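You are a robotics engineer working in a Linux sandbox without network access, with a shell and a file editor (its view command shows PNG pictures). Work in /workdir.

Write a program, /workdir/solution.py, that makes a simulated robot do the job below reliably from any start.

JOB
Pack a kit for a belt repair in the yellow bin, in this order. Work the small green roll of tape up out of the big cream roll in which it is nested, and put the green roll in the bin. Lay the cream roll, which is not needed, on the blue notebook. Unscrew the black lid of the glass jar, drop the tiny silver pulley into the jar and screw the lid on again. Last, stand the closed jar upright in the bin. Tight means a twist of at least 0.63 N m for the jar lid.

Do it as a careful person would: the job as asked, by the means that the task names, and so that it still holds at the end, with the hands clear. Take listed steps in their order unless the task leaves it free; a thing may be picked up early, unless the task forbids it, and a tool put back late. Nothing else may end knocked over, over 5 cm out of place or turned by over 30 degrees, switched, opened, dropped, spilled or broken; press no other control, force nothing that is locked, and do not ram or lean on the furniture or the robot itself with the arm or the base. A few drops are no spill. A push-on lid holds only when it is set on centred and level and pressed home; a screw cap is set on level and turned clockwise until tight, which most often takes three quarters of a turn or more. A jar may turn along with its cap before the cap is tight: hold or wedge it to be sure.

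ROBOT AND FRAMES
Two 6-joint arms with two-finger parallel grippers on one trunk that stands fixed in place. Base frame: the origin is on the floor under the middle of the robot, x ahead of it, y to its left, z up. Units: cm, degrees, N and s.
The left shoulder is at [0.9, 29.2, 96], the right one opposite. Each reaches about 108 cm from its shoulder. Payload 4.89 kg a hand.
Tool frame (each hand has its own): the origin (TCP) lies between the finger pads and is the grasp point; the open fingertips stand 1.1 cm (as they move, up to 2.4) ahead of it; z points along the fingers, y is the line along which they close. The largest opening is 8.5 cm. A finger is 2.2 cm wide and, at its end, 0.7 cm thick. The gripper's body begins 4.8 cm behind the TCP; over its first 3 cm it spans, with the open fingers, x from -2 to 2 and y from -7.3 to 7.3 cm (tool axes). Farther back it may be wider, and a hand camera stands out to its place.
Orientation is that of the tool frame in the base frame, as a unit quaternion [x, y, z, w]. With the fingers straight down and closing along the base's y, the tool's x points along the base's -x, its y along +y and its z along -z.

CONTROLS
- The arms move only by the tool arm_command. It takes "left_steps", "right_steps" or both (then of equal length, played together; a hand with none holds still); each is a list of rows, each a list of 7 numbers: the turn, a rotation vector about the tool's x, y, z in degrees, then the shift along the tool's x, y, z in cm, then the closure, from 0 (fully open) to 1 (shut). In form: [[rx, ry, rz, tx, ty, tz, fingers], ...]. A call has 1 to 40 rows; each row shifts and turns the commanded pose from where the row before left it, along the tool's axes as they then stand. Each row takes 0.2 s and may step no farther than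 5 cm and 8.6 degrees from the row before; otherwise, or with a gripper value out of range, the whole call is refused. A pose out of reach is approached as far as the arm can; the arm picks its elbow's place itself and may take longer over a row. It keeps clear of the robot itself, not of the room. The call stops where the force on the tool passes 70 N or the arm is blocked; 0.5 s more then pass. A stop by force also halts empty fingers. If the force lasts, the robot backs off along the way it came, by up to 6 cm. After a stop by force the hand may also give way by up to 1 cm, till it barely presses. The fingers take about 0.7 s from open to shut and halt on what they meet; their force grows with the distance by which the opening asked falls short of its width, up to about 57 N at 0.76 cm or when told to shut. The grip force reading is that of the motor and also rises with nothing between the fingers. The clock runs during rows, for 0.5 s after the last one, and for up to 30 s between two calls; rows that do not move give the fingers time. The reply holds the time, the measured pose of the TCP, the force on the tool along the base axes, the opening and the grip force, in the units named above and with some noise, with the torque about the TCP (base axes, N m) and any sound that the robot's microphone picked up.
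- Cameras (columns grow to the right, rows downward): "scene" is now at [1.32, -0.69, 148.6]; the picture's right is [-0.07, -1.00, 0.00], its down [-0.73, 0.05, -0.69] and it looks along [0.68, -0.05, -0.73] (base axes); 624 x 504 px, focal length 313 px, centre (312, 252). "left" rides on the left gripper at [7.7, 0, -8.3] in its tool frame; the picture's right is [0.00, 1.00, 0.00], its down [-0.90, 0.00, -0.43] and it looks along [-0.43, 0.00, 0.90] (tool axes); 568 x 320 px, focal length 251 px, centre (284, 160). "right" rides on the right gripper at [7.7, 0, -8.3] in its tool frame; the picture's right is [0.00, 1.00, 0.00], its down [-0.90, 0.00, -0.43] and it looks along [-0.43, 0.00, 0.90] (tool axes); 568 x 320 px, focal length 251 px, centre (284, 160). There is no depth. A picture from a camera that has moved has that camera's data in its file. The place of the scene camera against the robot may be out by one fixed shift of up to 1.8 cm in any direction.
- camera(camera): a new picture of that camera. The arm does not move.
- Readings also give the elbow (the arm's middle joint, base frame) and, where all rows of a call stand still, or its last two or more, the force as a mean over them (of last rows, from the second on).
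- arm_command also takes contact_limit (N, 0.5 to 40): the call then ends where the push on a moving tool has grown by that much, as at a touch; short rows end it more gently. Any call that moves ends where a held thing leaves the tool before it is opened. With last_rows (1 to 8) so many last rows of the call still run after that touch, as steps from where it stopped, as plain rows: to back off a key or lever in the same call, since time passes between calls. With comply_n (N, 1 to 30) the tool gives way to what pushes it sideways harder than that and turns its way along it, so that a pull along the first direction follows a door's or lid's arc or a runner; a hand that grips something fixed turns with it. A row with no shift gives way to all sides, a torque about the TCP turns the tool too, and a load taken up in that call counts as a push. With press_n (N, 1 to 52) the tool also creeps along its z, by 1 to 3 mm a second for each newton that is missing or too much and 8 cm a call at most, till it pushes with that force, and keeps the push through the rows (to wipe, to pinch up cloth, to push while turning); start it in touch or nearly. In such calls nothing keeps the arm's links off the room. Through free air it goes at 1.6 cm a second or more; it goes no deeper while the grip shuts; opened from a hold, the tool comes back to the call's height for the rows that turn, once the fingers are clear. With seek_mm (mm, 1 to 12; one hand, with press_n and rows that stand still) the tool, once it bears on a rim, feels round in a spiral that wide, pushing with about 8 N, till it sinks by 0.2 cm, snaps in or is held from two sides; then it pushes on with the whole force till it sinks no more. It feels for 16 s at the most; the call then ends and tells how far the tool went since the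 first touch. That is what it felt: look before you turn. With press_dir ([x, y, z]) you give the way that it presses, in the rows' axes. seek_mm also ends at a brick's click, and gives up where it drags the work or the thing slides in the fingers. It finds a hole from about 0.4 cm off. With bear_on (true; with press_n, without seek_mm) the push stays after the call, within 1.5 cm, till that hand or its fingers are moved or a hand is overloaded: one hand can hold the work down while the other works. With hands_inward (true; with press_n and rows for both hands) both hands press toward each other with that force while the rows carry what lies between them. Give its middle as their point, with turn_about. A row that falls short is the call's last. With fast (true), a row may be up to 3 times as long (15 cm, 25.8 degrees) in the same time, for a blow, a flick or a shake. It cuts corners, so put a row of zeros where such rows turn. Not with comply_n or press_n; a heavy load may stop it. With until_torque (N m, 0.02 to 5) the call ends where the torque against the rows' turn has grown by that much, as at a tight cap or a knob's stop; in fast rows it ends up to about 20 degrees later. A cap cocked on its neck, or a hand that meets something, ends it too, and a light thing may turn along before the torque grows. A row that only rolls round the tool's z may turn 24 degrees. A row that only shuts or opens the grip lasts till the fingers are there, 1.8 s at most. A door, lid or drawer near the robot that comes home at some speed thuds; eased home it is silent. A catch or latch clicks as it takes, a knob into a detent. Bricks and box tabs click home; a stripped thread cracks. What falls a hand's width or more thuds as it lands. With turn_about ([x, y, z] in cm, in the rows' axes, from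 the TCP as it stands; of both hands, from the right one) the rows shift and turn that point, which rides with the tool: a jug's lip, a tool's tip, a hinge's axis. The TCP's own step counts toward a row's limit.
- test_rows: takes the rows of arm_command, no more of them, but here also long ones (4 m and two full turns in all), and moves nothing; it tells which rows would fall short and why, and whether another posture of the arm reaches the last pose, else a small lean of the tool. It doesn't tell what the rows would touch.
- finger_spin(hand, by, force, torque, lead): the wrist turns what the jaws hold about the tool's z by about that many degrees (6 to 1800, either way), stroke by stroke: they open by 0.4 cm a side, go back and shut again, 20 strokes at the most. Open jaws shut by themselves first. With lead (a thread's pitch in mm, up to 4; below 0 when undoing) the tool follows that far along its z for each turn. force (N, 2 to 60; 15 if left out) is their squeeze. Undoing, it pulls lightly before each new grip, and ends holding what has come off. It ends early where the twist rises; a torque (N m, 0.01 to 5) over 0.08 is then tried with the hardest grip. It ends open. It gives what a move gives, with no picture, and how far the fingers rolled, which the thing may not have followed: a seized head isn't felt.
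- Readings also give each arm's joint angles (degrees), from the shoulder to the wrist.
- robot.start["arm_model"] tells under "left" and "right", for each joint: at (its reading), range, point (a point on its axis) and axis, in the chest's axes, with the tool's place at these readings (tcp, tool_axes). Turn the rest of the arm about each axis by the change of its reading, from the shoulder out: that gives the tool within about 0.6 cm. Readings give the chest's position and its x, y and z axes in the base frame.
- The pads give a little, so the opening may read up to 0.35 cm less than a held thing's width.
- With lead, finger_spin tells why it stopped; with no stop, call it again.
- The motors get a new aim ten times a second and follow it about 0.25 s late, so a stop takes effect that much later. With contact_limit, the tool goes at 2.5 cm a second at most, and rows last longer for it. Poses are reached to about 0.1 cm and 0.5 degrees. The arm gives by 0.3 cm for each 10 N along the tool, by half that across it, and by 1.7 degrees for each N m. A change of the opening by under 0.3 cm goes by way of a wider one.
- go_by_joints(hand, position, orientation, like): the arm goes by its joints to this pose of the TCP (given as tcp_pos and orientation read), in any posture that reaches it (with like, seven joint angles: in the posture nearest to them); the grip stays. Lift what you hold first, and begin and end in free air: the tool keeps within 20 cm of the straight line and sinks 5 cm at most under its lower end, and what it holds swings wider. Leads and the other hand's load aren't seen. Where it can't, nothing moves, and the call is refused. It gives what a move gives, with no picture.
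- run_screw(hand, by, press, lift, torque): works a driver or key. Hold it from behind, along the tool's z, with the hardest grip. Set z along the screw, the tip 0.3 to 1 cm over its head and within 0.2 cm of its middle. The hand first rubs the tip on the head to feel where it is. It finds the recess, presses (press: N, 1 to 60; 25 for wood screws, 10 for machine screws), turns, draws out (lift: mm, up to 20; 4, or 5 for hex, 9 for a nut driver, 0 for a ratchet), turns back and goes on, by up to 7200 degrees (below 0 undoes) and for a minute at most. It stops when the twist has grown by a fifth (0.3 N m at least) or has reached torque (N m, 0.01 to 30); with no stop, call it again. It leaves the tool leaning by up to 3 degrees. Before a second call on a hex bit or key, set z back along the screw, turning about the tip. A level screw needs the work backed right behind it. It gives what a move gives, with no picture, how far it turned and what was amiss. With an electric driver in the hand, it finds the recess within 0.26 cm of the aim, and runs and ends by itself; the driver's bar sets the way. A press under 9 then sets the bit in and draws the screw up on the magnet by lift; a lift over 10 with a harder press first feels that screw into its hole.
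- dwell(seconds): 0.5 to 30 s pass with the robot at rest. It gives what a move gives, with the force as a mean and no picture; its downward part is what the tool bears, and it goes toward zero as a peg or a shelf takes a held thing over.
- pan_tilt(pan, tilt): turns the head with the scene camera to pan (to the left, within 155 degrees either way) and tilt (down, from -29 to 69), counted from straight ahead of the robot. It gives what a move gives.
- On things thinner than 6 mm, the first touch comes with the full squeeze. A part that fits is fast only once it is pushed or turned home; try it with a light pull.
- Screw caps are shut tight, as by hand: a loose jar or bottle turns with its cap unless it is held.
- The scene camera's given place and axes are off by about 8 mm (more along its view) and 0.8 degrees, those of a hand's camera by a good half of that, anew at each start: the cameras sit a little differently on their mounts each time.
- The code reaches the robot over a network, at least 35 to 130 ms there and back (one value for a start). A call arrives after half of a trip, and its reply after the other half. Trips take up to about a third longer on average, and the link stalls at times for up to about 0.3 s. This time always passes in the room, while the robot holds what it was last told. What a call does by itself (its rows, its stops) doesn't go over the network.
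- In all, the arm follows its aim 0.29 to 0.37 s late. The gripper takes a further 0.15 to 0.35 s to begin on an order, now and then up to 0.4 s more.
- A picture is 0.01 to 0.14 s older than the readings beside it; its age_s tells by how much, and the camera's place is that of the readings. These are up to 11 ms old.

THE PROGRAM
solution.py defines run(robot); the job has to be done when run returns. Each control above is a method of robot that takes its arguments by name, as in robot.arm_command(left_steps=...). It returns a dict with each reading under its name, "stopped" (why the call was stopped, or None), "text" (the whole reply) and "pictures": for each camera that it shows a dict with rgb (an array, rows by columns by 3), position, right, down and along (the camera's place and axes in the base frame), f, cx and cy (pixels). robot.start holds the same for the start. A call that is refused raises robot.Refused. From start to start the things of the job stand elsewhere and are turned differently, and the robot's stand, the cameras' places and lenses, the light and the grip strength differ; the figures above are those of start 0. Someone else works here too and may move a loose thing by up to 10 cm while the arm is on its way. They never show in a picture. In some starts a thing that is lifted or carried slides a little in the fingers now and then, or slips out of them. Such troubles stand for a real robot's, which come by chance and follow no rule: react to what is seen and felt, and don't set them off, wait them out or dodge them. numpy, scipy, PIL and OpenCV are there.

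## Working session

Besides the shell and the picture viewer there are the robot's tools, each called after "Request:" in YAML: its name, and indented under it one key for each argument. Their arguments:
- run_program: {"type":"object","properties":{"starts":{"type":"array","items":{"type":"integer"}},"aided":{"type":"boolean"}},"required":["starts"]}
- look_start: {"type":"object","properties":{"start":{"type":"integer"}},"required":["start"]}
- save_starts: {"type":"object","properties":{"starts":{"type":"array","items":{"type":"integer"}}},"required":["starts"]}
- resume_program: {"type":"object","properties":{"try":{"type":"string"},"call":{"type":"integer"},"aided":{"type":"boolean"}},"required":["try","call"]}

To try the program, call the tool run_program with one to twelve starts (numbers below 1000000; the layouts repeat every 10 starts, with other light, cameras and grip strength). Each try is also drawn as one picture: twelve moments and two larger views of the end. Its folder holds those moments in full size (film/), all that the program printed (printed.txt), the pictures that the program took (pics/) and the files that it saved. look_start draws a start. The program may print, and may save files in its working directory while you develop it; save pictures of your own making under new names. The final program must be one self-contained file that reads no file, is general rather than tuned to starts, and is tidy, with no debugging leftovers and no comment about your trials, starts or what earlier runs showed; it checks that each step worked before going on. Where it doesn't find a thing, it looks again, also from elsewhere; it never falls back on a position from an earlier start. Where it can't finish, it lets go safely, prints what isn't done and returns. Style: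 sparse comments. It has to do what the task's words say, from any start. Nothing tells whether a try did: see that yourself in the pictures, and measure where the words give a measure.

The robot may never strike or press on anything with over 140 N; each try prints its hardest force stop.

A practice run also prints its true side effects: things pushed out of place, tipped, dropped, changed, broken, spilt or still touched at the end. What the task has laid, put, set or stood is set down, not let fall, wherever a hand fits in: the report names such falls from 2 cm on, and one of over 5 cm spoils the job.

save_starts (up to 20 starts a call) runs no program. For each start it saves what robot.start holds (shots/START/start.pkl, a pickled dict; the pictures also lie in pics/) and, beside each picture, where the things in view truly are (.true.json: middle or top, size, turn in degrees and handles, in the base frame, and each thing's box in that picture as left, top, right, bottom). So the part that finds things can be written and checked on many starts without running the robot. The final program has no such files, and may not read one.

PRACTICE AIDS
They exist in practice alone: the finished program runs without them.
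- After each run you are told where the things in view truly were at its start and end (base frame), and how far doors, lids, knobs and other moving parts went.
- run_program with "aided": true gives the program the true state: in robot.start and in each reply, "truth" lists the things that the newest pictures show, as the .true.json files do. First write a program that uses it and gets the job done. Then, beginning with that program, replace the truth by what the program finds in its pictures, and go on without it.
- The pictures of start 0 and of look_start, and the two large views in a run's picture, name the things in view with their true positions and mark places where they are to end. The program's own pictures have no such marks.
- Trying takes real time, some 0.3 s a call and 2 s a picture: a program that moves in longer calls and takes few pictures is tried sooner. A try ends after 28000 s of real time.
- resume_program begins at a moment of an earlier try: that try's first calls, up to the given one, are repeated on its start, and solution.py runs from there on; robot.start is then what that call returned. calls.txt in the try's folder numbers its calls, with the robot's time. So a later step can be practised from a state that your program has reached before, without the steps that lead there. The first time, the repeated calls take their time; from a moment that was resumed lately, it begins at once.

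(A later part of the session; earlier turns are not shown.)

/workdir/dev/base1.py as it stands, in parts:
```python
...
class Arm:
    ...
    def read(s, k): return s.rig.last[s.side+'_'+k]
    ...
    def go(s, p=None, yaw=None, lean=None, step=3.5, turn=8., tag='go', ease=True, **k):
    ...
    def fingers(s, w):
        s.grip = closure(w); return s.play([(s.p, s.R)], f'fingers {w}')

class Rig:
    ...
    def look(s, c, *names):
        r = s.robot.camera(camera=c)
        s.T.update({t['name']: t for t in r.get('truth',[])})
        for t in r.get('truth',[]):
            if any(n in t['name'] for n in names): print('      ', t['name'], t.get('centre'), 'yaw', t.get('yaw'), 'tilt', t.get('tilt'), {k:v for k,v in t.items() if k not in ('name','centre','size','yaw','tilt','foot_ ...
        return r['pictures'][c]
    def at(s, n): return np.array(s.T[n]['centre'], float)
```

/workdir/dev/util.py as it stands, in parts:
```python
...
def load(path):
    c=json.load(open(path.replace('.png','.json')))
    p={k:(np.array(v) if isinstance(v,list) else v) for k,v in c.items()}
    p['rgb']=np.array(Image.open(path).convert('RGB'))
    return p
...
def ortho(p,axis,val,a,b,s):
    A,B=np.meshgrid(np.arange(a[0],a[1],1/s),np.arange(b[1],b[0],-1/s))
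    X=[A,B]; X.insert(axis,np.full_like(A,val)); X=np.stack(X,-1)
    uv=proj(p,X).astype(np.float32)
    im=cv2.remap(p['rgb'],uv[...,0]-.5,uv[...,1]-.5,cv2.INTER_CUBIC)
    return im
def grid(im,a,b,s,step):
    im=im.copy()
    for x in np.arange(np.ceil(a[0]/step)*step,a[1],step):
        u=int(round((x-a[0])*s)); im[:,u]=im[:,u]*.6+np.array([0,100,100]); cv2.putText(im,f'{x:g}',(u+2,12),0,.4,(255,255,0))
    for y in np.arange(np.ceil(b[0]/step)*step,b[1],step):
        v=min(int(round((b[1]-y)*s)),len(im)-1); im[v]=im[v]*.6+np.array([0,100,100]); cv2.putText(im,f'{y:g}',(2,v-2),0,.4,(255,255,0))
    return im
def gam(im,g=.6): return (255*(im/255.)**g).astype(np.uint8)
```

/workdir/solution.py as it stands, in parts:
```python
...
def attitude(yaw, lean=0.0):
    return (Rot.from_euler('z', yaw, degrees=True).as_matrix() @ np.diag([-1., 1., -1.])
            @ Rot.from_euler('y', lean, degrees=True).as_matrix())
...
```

View /workdir/v/m.png

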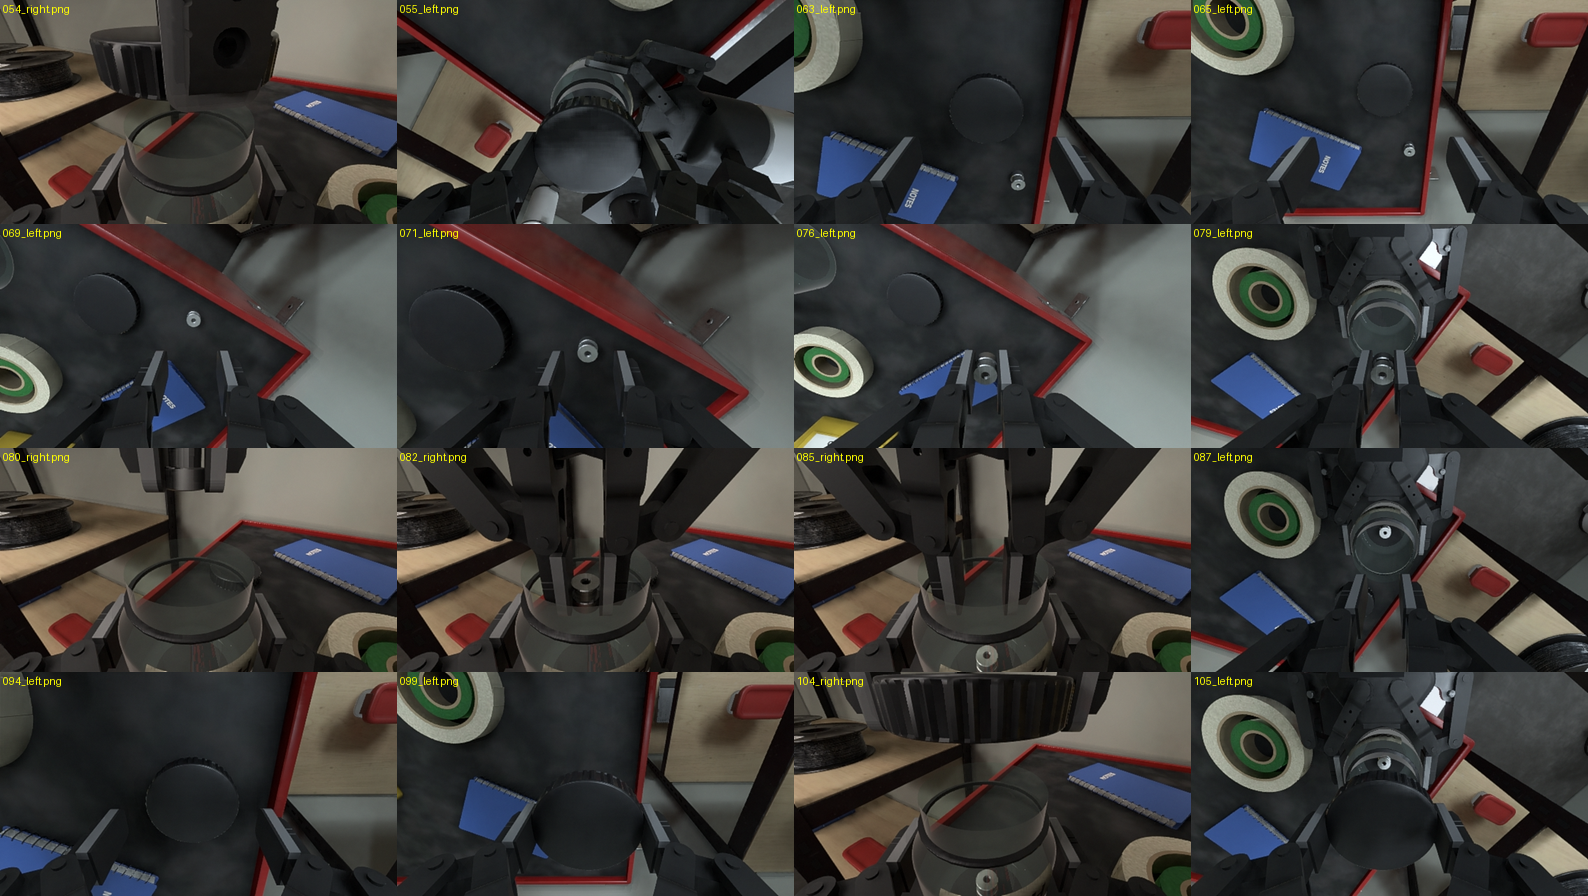

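```bash
cd /workdir/dev
python3 -c "
from util import *
ims=[]
for i in (1,2,3,5):
    p=load(f'../shots/{i}/pics/000_left.png'); a=(20,100); b=(10,80)
    ims.append(grid(gam(ortho(p,2,97,a,b,5.5),.7),a,b,5.5,10))
row1=np.hstack(ims); ims=[]
for i in (1,2,3,5):
    p=load(f'../shots/{i}/pics/000_scene.png'); a=(20,100); b=(10,80)
    ims.append(grid(gam(ortho(p,2,0,a,b,5.5),.5),a,b,5.5,10))
Image.fromarray(np.vstack([row1,np.hstack(ims)])).save('../v/m.png')
"
```

```text
(no output)
```

View /workdir/v/m.png

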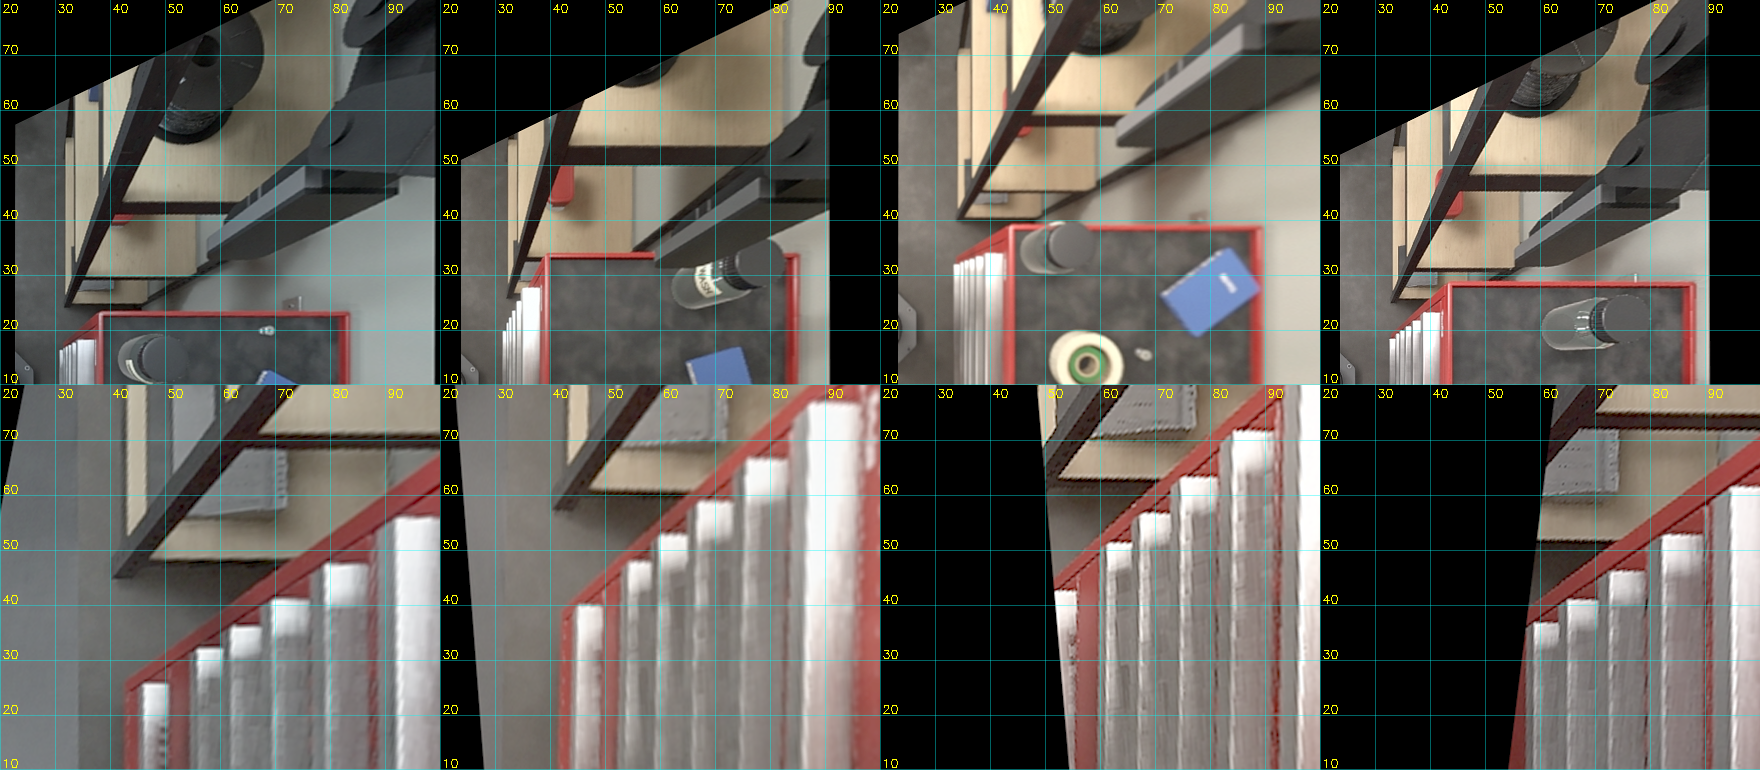

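```bash
cd /workdir/dev
python3 -c "
from util import *
P='../runs/003_start1/pics/'
p=load(P+'002_left.png'); a=(34,88); b=(-8,30); i1=grid(gam(ortho(p,2,97,a,b,12),.8),a,b,12,2)
p=load(P+'004_right.png'); a=(34,88); b=(-48,-10); i2=grid(gam(ortho(p,2,97,a,b,12),.8),a,b,12,2)
p=load(P+'007_left.png'); a=(45,59); b=(-5.7,8.3); i3=grid(gam(ortho(p,2,98.2,a,b,456/14),.8),a,b,456/14,1)[:456]
Image.fromarray(np.hstack([i1,i2,i3])).save('../v/m.png')
"
```

```text
(no output)
```

View /workdir/v/m.png

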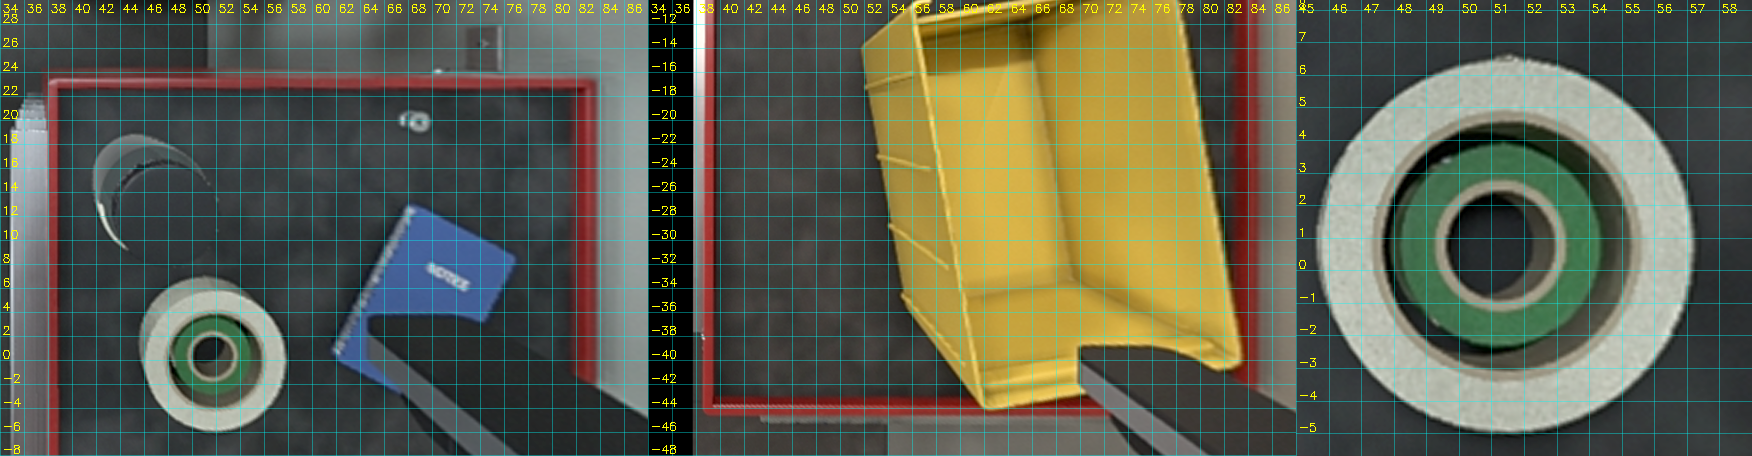

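```bash
cd /workdir/dev; cat > p1.py <<'EOF'
"""Packs a belt repair kit: green roll into the bin, cream roll onto the notebook,
pulley into the jar, closed jar into the bin. Units: cm, degrees, N, N m."""
import cv2
import numpy as np
from scipy.ndimage import gaussian_filter1d
from scipy.optimize import least_squares
from scipy.spatial.transform import Rotation

MAT = 96.0
TOP_SIZE = np.array([46.0, 68.0])
CREAM_R, CREAM_HOLE, CREAM_H = 5.6, 3.8, 2.5
GREEN_R, GREEN_CORE, GREEN_HOLE, GREEN_H = 3.1, 1.93, 1.6, 1.9
JAR_R, JAR_SHOULDER, JAR_H = 4.0, 7.0, 10.1
LID_R, LID_H = 3.4, 1.5
PULLEY_R, PULLEY_H = 0.8, 1.6
BIN_HALF, BIN_H, BIN_FLOOR = np.array([11.75, 7.5]), 12.5, 0.4
BOOK_HALF, BOOK_H = np.array([7.25, 5.0]), 1.2

OPEN = 8.53
CAMERA_AT = np.array([7.71, 0.0, -8.27])
CAMERA_AXES = np.array([[0, 1, 0], [-0.9026, 0, -0.4306], [-0.4306, 0, 0.9026]]).T
UP = np.array([0.0, 0.0, 1.0])


class Trouble(Exception):
    pass


def point(xy, z):
    return np.array([xy[0], xy[1], z], float)


def heading(angle):
    a = np.radians(angle)
    return np.stack([np.cos(a), np.sin(a)], -1)


def bearing(v):
    return float(np.degrees(np.arctan2(v[1], v[0])))


def wrap(angle):
    return (angle + 180) % 360 - 180


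def distance(a, b):
    return float(np.hypot(a[0] - b[0], a[1] - b[1]))


def turn(vector):
    return Rotation.from_rotvec(vector, degrees=True).as_matrix()


def attitude(yaw, lean=0.0):
    """Fingers down, the camera looking toward yaw; lean swings the fingers to the camera's side."""
    return turn([0, 0, yaw]) @ np.diag([-1.0, 1.0, -1.0]) @ turn([0, lean, 0])


def tip_ahead(opening):
    return 2.4 - 1.3 * (opening / OPEN) ** 3


def circle(centre, radius, angles):
    flat = np.asarray(centre[:2]) + np.asarray(radius)[..., None] * heading(angles)
    return np.concatenate([flat, np.full(flat.shape[:-1] + (1,), float(centre[2]))], -1)


EOF
cat > p2.py <<'EOF'
class View:
    """One picture with its camera, the colour features and the pixels not hidden by the own fingers."""

    def __init__(self, picture, mount=np.zeros(6), opening=None):
        self.given = (np.array(picture["position"], float),
                      np.array([picture[k] for k in ("right", "down", "along")], float).T)
        self.f, self.middle = picture["f"], np.array([picture["cx"], picture["cy"]]) - 0.5
        self.remount(mount)
        self.rgb = cv2.GaussianBlur(picture["rgb"].astype(np.float32), (0, 0), 0.6)
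        r, g, b = cv2.split(self.rgb)
        self.grey = (r + g + b) / 3
        self.red = ramp((r - np.maximum(g, b)) / (r + 25), 0.3, 0.45) * ramp((r - g) / (g - b + 25).clip(1), 1, 1.5)
        self.yellow = ramp((np.minimum(g, 1.1 * r) - b) / (g + 25), 0.3, 0.5) * ramp(r / (g + 1), 0.75, 0.9)
        self.green = ramp((g - np.maximum(r, b)) / (g + 25), 0.08, 0.22)
        self.blue = ramp((b - np.maximum(r, g)) / (b + 25), 0.15, 0.27)
        self.plain = 1 - np.maximum.reduce([self.red, self.yellow, self.green, self.blue])
        self.pale = self.plain * ramp(self.grey, 85, 135)
        self.seen = np.ones(self.grey.shape, np.float32)
        if opening is not None:
            self.hide_fingers(opening)

    def remount(self, mount):
        origin, axes = self.given
        self.origin, self.axes = origin + axes @ mount[:3], axes @ turn(mount[3:])

    def hide_fingers(self, opening):
        self.tool = self.given[1] @ CAMERA_AXES.T
        self.tcp = self.given[0] - self.tool @ CAMERA_AT
        half, tip = opening / 2, tip_ahead(opening) + 0.2
        pad = [(x, y, z) for x in (-1.3, 1.3) for y in (half - 0.25, half + 1.3) for z in (tip, tip - 4)]
        links = [(x, y, z) for x in (-1.8, 1.8) for y, z in
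                 ((half - 0.4, tip - 4), (half + 3.4, tip - 4), (7.6, -6), (min(half, 1.5), -6))]
        for side in (-1, 1):
            for part in (pad, links):
                corners = self.project(self.tcp + (np.array(part) * [1, side, 1]) @ self.tool.T)
                cv2.fillConvexPoly(self.seen, cv2.convexHull(corners.round().astype(np.int32)), 0)

    def project(self, points):
        local = (np.asarray(points) - self.origin) @ self.axes
        return self.middle + self.f * local[..., :2] / np.maximum(local[..., 2:], 0.5)

    def on_plane(self, pixels, z):
        offsets = (np.asarray(pixels, float) - self.middle) / self.f
        rays = offsets @ self.axes[:, :2].T + self.axes[:, 2]
        return self.origin + rays * (z - self.origin[2]) / np.minimum(rays[..., 2:], -1e-3)

    def sample(self, image, points):
        uv = np.atleast_3d(self.project(points).reshape(len(points), -1, 2)).astype(np.float32)
        values = cv2.remap(image, uv[..., 0], uv[..., 1], cv2.INTER_LINEAR)
        return values.reshape(points.shape[:-1] + image.shape[2:])

    def scale(self, place):
        return self.f / np.linalg.norm(place - self.origin)


def ramp(values, low, high):
    return np.clip((values - low) / (high - low), 0, 1).astype(np.float32)


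def grid(low, high, step, z):
    xs, ys = (np.arange(low[i], high[i], step) for i in (0, 1))
    return np.stack(np.meshgrid(xs, ys, [z], indexing="ij"), -1)[:, :, 0]


def template_mean(views, feature, points, template, coverage):
    """Mean of a feature under a template laid at each point; NaN where too little of it is seen."""
    total = weight = 0
    for view in views:
        seen = view.sample(view.seen, points)
        total = total + seen * view.sample(getattr(view, feature), points)
        weight = weight + seen
    kernel = (template / template.sum()).astype(np.float32)
    share = cv2.filter2D(weight.clip(0, 1), -1, kernel, borderType=cv2.BORDER_CONSTANT)
    mean = cv2.filter2D(total / np.maximum(weight, 1), -1, kernel, borderType=cv2.BORDER_CONSTANT)
    return np.where(share > coverage, mean / np.maximum(share, 1e-3), np.nan)


def peak(score, points):
    score = np.nan_to_num(score, nan=-1.0)
    index = np.unravel_index(score.argmax(), score.shape)
    return points[index].copy(), float(score[index])


def find_worktop(views):
    """Middle of the red rim round the dark mat."""
    step = 0.4
    points = grid((10, -90), (120, 90), step, MAT + 1)
    x, y = (np.abs(np.arange(-n, n + 1)) * step for n in (TOP_SIZE / 2 / step).astype(int) + 5)
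    depth = np.minimum.outer(TOP_SIZE[0] / 2 - x, TOP_SIZE[1] / 2 - y)
    score = (template_mean(views, "red", points, (depth > 0) & (depth < 1.2), 0.5)
             - template_mean(views, "red", points, (depth > 1.8) & (depth < 4), 0.5))
    middle, best = peak(score, points)
    return middle[:2] if best > 0.2 else None


def find_ring(views, area, feature, z, inner, outer):
    step = 0.2
    points = grid(area[0] - outer, area[1] + outer, step, z)
    n = int(outer / step) + 10
    radius = np.hypot(*np.mgrid[-n:n + 1, -n:n + 1]) * step
    around = (radius < inner - 0.2) | ((radius > outer + 0.8) & (radius < outer + 2))
    score = (template_mean(views, feature, points, (radius > inner) & (radius < outer), 0.6)
             - template_mean(views, feature, points, around, 0.4))
    score[((points[..., :2] < area[0]) | (points[..., :2] > area[1])).any(-1)] = np.nan
    centre, best = peak(score, points)
    return centre if best > 0.4 else None


def rim_pixels(view, image, centre, radius, reach, angles=np.arange(0.0, 360, 4)):
    """Pixels where the image falls most steeply outward near a level circle, and those angles."""
    pitch = 0.25 / view.scale(centre)
    radii = radius + np.arange(-reach, reach, pitch)
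    points = circle(centre, radii[None, :], angles[:, None])
    fall = -gaussian_filter1d(view.sample(image, points), 2.5, axis=1, order=1, mode="nearest")
    best = fall.argmax(1)
    weights = (fall - 0.6 * fall.max(1, keepdims=True)).clip(0) * (np.abs(np.arange(len(radii)) - best[:, None]) < 9)
    found = (weights * radii).sum(1) / (weights.sum(1) + 1e-9)
    good = (view.sample(view.seen, points).min(1) > 0.99) & (best > 2) & (best < len(radii) - 3)
    good &= fall.max(1) > 0.3 * np.percentile(fall.max(1), 80)
    return view.project(circle(centre, found, angles))[good], angles[good]


def fit_circle(points, centre, radius):
    fit = least_squares(lambda p: np.hypot(*(points[:, :2] - p[:2]).T) - p[2], [*centre[:2], radius],
                        loss="cauchy", f_scale=0.04)
    return fit.x[:2], fit.x[2], int((np.abs(fit.fun) < 0.08).sum())


EOF
cat > t1.py <<'EOF'
exec(open('p1.py').read()+open('p2.py').read())
import pickle, json, time
np.set_printoptions(precision=2, suppress=True, linewidth=200)
def truth(i):
    T={}
    for c in ('scene','left','right'):
        for t in json.load(open(f'../shots/{i}/pics/000_{c}.true.json'))['things']: T[t['name']]=t
    return T
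if __name__=='__main__':
  for i in range(20):
    s=pickle.load(open(f'../shots/{i}/start.pkl','rb')); T=truth(i); t=time.time()
    V=[View(s['pictures']['scene'])]+[View(s['pictures'][c],opening=OPEN) for c in ('left','right')]
    m=find_worktop(V); area=(m-TOP_SIZE/2,m+TOP_SIZE/2)
    c=find_ring(V,area,'pale',MAT+CREAM_H,4.1,CREAM_R); g=find_ring(V,area,'green',MAT+GREEN_H,2,GREEN_R)
    print(i,m,find_worktop(V[:1]),find_worktop(V[1:]),None if c is None else c[:2]-T['masking tape']['centre'][:2],None if g is None else g[:2]-T['insulating tape']['centre'][:2],round(time.time()-t,1))
EOF
python3 t1.py
```

```text
0 [60.  -0.4] [59.2 -1.2] [60.4 -0.4] [-0.8 -0.2] [-0.9 -0.3] 1.2
1 [ 60.8 -10. ] [61.2 -9.2] [ 60.8 -10.4] [-0.2 -0.1] [-0.1  0. ] 1.0
2 [61.2  0. ] [59.2  0.8] [61.6 -0.4] [-0.1  0.2] [0.2 0. ] 1.0
3 [65.2  4.4] [64.4  4. ] [65.6  5.2] [-1.  -0.7] [-0.9 -0.8] 0.9
4 [61.2  4. ] [59.6  3.6] [61.6  6. ] [0.2 0.5] [0.5 0.6] 1.0
5 [65.6 -5.2] [62.8 -6. ] [65.2 -4.8] [-0.2 -0.1] None 0.8
6 [66.   4.8] [16.  17.2] [66.   4.8] [-0.2 -0.1] [ 0.2 -0.4] 0.8
7 [61.2 -8.8] [60.8 -8.8] [ 61.2 -10.8] [ 0.  -0.2] [ 0.1 -0.1] 0.8
8 [60.4 -4. ] [59.6 -3.6] [61.2 -4.8] [-0.4  0.4] [-0.3  0.3] 0.8
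9 [65.6  5.2] [64.8  5.2] [65.6  5.6] [-0.6  0.2] [-0.4  0.1] 0.6
10 [61.2  0.4] [61.2  1.2] [61.2  0. ] [0.  0.2] [0.1 0.3] 0.6
11 [16.4 -4.8] [62.4 -9.6] [ 60.4 -10. ] None None 0.6
12 [61.2  0. ] [60.8  0.4] [61.2  0. ] [-0.1  0. ] [-0.2  0.2] 0.6
13 [66.4  4.8] [17.6  6.8] [66.4  5.2] [0.2 0.5] [0.7 0. ] 0.7
14 [60.8  5.2] [14.  -0.4] [61.2  5.2] [-0.6  0.3] [-0.3  0.2] 0.6
15 [65.2 -5.2] [64.8 -6.4] [65.6 -5.2] [-0.8 -0.3] [-0.5 -0.3] 0.6
16 [66.   5.2] [62.8  5.2] [66.   4.8] [-0.4 -0.1] [-0.1 -0.6] 0.6
17 [60.8 -9.6] [58.4 -9.2] [ 60.8 -10. ] [-0.2 -0.2] [ 0.1 -0.3] 0.6
18 [60.4 -5.2] [59.6 -6.4] [60.8 -5.2] [-0.4  0.1] [-0.5  0.1] 0.6
19 [65.2  4. ] [64.8  4. ] [65.6  6.4] [-0.8  0. ] [-0.6  0.3] 0.7
```

```bash
cd /workdir/dev; python3 - <<'EOF'
s=open('p2.py').read()
a=s.index('def find_worktop'); b=s.index('def find_ring')
s=s[:a]+'''def find_worktop(views, slack):
    """Corners of the red rim round the mat; slack allows for the cameras' errors."""
    step = 0.3
    points = grid((10, -90), (120, 90), step, MAT + 1.2)
    x, y = np.meshgrid(*(np.arange(-n, n + 1) * step for n in (TOP_SIZE / 2 / step).astype(int) + 8), indexing="ij")
    sides = [TOP_SIZE[0] / 2 - x, TOP_SIZE[0] / 2 + x, TOP_SIZE[1] / 2 - y, TOP_SIZE[1] / 2 + y]
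    depth = np.minimum.reduce(sides)
    score = -3 * template_mean(views, "red", points, (depth > 1.5 + slack) & (depth < 6), 0.3)
    for side in sides:
        rim = template_mean(views, "red", points, (side == depth) & (np.abs(depth - 0.4) < 0.4 + slack), 0.15)
        score += np.sqrt(np.nan_to_num(rim).clip(0)) / 4
    middle, best = peak(score, points)
    return np.array([middle[:2] - TOP_SIZE / 2, middle[:2] + TOP_SIZE / 2]) if best > 0.3 else None


'''+s[b:]
open('p2.py','w').write(s)
s=open('t1.py').read()
s=s.replace("m=find_worktop(V); area=(m-TOP_SIZE/2,m+TOP_SIZE/2)","area=find_worktop(V,.6); m=area.mean(0); f=lambda a: None if a is None else a.mean(0)").replace("find_worktop(V[:1]),find_worktop(V[1:])","f(find_worktop(V[:1],.6)),f(find_worktop(V[1:],.6))")
open('t1.py','w').write(s)
EOF
python3 t1.py
```

```text
0 [59.5 -0.6] [58.9 -0.9] [60.1 -0.3] [-0.7 -0.2] [-1.  -0.3] 2.5
1 [60.7 -9.9] [60.7 -9.3] [ 60.7 -10.2] [-0.1 -0. ] [ 0.  -0.1] 2.1
2 [60.7 -0.3] [59.2  0.9] [61.3 -0.3] [-0.2  0.3] [0.3 0.1] 2.2
3 [64.9  4.2] [64.   3.9] [65.5  4.8] [-1.1 -0.7] [-1.  -0.8] 1.9
4 [61.3  5.4] [59.5  3.6] [61.6  5.7] [0.3 0.5] [0.4 0.6] 1.9
5 [64.9 -5.7] [62.8 -6. ] [65.2 -5.4] [-0.3 -0. ] None 2.0
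6 [65.8  4.8] [43.  70.2] [65.8  5.1] [-0.2 -0.1] [ 0.2 -0.4] 2.0
7 [60.7 -9.3] [60.7 -8.7] [ 61.  -10.8] [-0.1 -0.1] [ 0.  -0.2] 1.9
8 [60.1 -4.5] [59.2 -3.9] [61.  -4.8] [-0.3  0.5] [-0.4  0.4] 2.5
9 [65.2  5.1] [64.6  5.4] [65.5  5.1] [-0.8  0.3] [-0.2  0.2] 2.6
10 [61.   0.3] [60.7  0.9] [61.  -0.3] [0.  0.1] [0.1 0.2] 2.5Traceback (most recent call last):
  File "/workdir/dev/t1.py", line 13, in <module>
    area=find_worktop(V,.6); m=area.mean(0); f=lambda a: None if a is None else a.mean(0)
                               ^^^^^^^^^
AttributeError: 'NoneType' object has no attribute 'mean'
```

```bash
cd /workdir/dev; python3 -c "
from t1 import *
from PIL import Image
rows=[]
for i in (6,11,13):
    s=pickle.load(open(f'../shots/{i}/start.pkl','rb'))
    V=[View(s['pictures']['scene'])]+[View(s['pictures'][c],opening=OPEN) for c in ('left','right')]
    r=[]
    for v in V:
        im=np.stack([v.red+v.yellow+v.pale,v.green+v.yellow+v.pale,v.blue+v.pale],-1).clip(0,1)*255*.8+v.rgb*.3; im[...,2]+=80*(1-v.seen)
        r.append(im.clip(0,255).astype(np.uint8)[-400:][:320,:568])
    rows.append(np.hstack(r))
Image.fromarray(np.vstack(rows)).resize((1280,720)).save('../v/m.png')
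"
```

```text
(no output)
```

View /workdir/v/m.png

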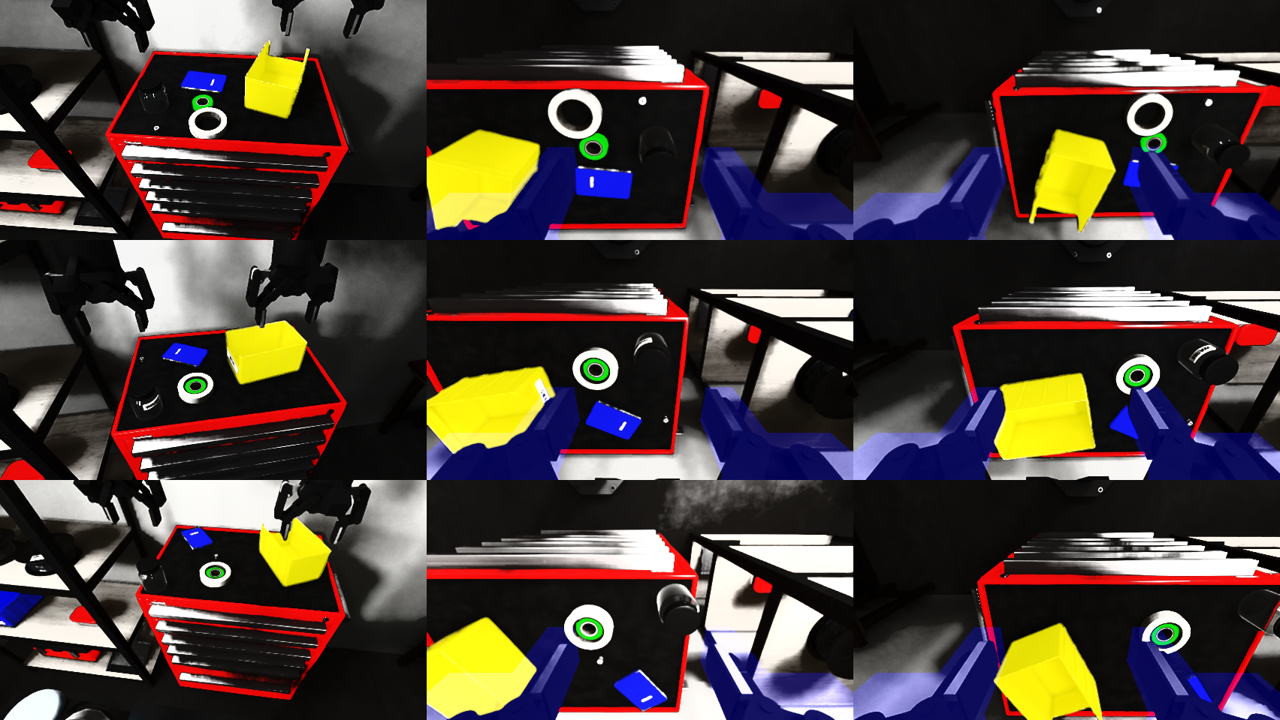

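```bash
cd /workdir/dev; python3 - <<'EOF'
s=open('p2.py').read()
s=s.replace('''(depth > 1.5 + slack) & (depth < 6), 0.3)
''','''(depth > 1.5 + slack) & (depth < 6), 0.5)
    score += template_mean(views, "yellow", points, depth > 0, 0.5).clip(0, 0.1) * 3
''').replace("if best > 0.3 else None\n\n\ndef find_ring","if best > 0.45 else None\n\n\ndef find_ring")
s=s.replace("((half - 0.4, tip - 4), (half + 3.4, tip - 4), (7.6, -6), (min(half, 1.5), -6))","((half - 0.3, tip - 4), (half + 2.8, tip - 4.5), (7.4, -6.5), (min(half, 2.5), -6.5))").replace("for x in (-1.8, 1.8)","for x in (-1.5, 1.5)")
open('p2.py','w').write(s)
EOF
python3 t1.py | cut -c1-80
cat > e7.py <<'EOF'
CAMERA_AT = np.array([7.71, 0.0, -8.27])
def run(robot):
    g = Rig(robot); L, R = g.L, g.Rt
    L.log = R.log = lambda t: None
    data=[]
    def shot(a, tag):
        p=g.look(a.side); data.append(dict(tag=tag, side=a.side, pic=p, opening=a.opening, T=dict(g.T)))
    def over(a, xy, h, yaw, lean):
        p=np.array([xy[0],xy[1],96+h])-attitude(yaw,lean)@CAMERA_AT
        p[1]=min(p[1],edge-3) if a is L else p[1]
        if not a.go(p,yaw,lean,step=4.9,turn=8.5): print('stop',a.side,p,yaw,g.last['stopped'])
    i=int(os.getcwd().split('start')[-1].split('_')[0])%10
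    mid=np.array([(61,0),(61,-10),(61,0),(66,5),(61,5),(66,-5),(66,5),(61,-10),(61,-5),(66,5)][i]); edge=mid[1]+34
    C=g.at('masking tape')
    for a,o in ((R,L),(L,R)):
        s=1 if o is L else -1
        o.go([27,o.p[1] if o is L else -30,130],0,0); o.go([27,36*s,130],0,0)
        if a is L: a.go([27,edge-12,130],0,0)
        az=np.degrees(np.arctan2(C[1]+42*s,C[0]-6))-(11 if a is L else -11)*-1
        for dx in (-12,6): 
            over(a,mid+[dx,-15*s],40,0,8); shot(a,'survey')
        for rel,lean,h in ((-80,12,25),(-145,25,38),(-145,8,25),(80,25,25),(145,12,38)):
            over(a,C,h,az+rel,lean); shot(a,'cal')
        if a is R:
            B=g.at('parts bin'); over(a,B[:2]-[2,0],42,0,18); shot(a,'bin')
            G=g.at('insulating tape'); a.go([G[0],G[1],112],0,0); shot(a,'green')
        else:
            J=g.at('wash jar'); P=g.at('belt pulley')
            a.go([J[0],J[1],122],70,0); a.go([J[0],J[1],112],70,0); shot(a,'jar')
            a.go([J[0],J[1],112],0,0); shot(a,'jar')
            a.go([J[0]-7,J[1]-2,116],0,0); shot(a,'jar')
            a.go([P[0],P[1],112],0,0); shot(a,'pulley')
    L.go([27,edge-12,130],0,0); L.go([27,36,130]); 
    g.last=robot.pan_tilt(pan=0,tilt=42); data.append(dict(tag='scene',side='scene',pic=g.look('scene'),opening=None,T=dict(g.T)))
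    pickle.dump(data,open('data.pkl','wb'))
EOF
cat base1.py e7.py > ../solution.py
```

```text
0 [59.5 -0.6] [58.9 -0.9] [60.1 -0.3] [-0.7 -0.2] [-1.  -0.3] 3.3
1 [60.7 -9.9] [60.7 -9.3] [ 60.7 -10.2] [-0.1 -0. ] [ 0.  -0.1] 2.5
2 [60.7 -0.3] [59.2  0.9] [61.3 -0.3] [-0.2  0.3] [0.3 0.1] 2.1
3 [64.9  4.2] [64.   3.9] [65.5  4.8] [-1.1 -0.7] [-1.  -0.8] 2.2
4 [61.3  5.4] [59.5  3.6] [61.6  5.7] [0.3 0.5] [0.4 0.6] 1.9
5 [64.9 -5.7] [62.8 -6. ] [65.2 -5.4] [-0.3 -0. ] None 2.1
6 [65.8  4.8] [54.1 18.3] [65.8  5.1] [-0.2 -0.1] [ 0.2 -0.4] 2.3
7 [ 60.7 -10.5] [60.7 -8.7] [ 61.  -10.8] [-0.1 -0.1] [ 0.  -0.2] 1.9
8 [60.1 -4.5] [59.2 -3.9] [61.  -4.8] [-0.3  0.5] [-0.4  0.4] 2.2
9 [65.2  5.1] [64.6  5.4] [65.5  5.1] [-0.8  0.3] [-0.2  0.2] 2.0
10 [61.   0.3] [60.7  0.9] [61.  -0.6] [0.  0.1] [0.1 0.2] 1.9
11 [61.  -9.6] [62.2 -9.3] [60.1 -9.9] [-0.2  0.1] [-0.5 -0.2] 1.9
12 [60.7 -0. ] [60.4 -0. ] [61.3 -0.3] [ 0. -0.] [-0.1  0.2] 1.9
13 [66.4  5.1] [ 63.7 -31.5] [66.1  5.1] [0.2 0.4] [0.7 0.1] 1.9
14 [60.4  5.4] [59.5  5.7] [60.7  5.1] [-0.6  0.3] [-0.3  0.2] 2.4
15 [65.2 -5.7] [64.6 -6. ] [65.5 -5.1] [-0.8 -0.4] [-0.5 -0.2] 2.0
16 [66.1  5.1] [62.8  5.1] [66.1  4.5] [-0.3 -0.2] [-0.2 -0.5] 1.9
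17 [60.7 -9.6] [58.6 -8.7] [60.7 -9.9] [-0.3 -0.2] [ 0.2 -0.3] 2.0
18 [60.1 -5.4] [59.5 -7.2] [60.4 -5.1] [-0.5  0.1] [-0.4  0.1] 1.9
19 [64.9  4.8] [64.6  3.6] [65.5  5.7] [-0.7 -0. ] [-0.5  0.3] 2.1
```

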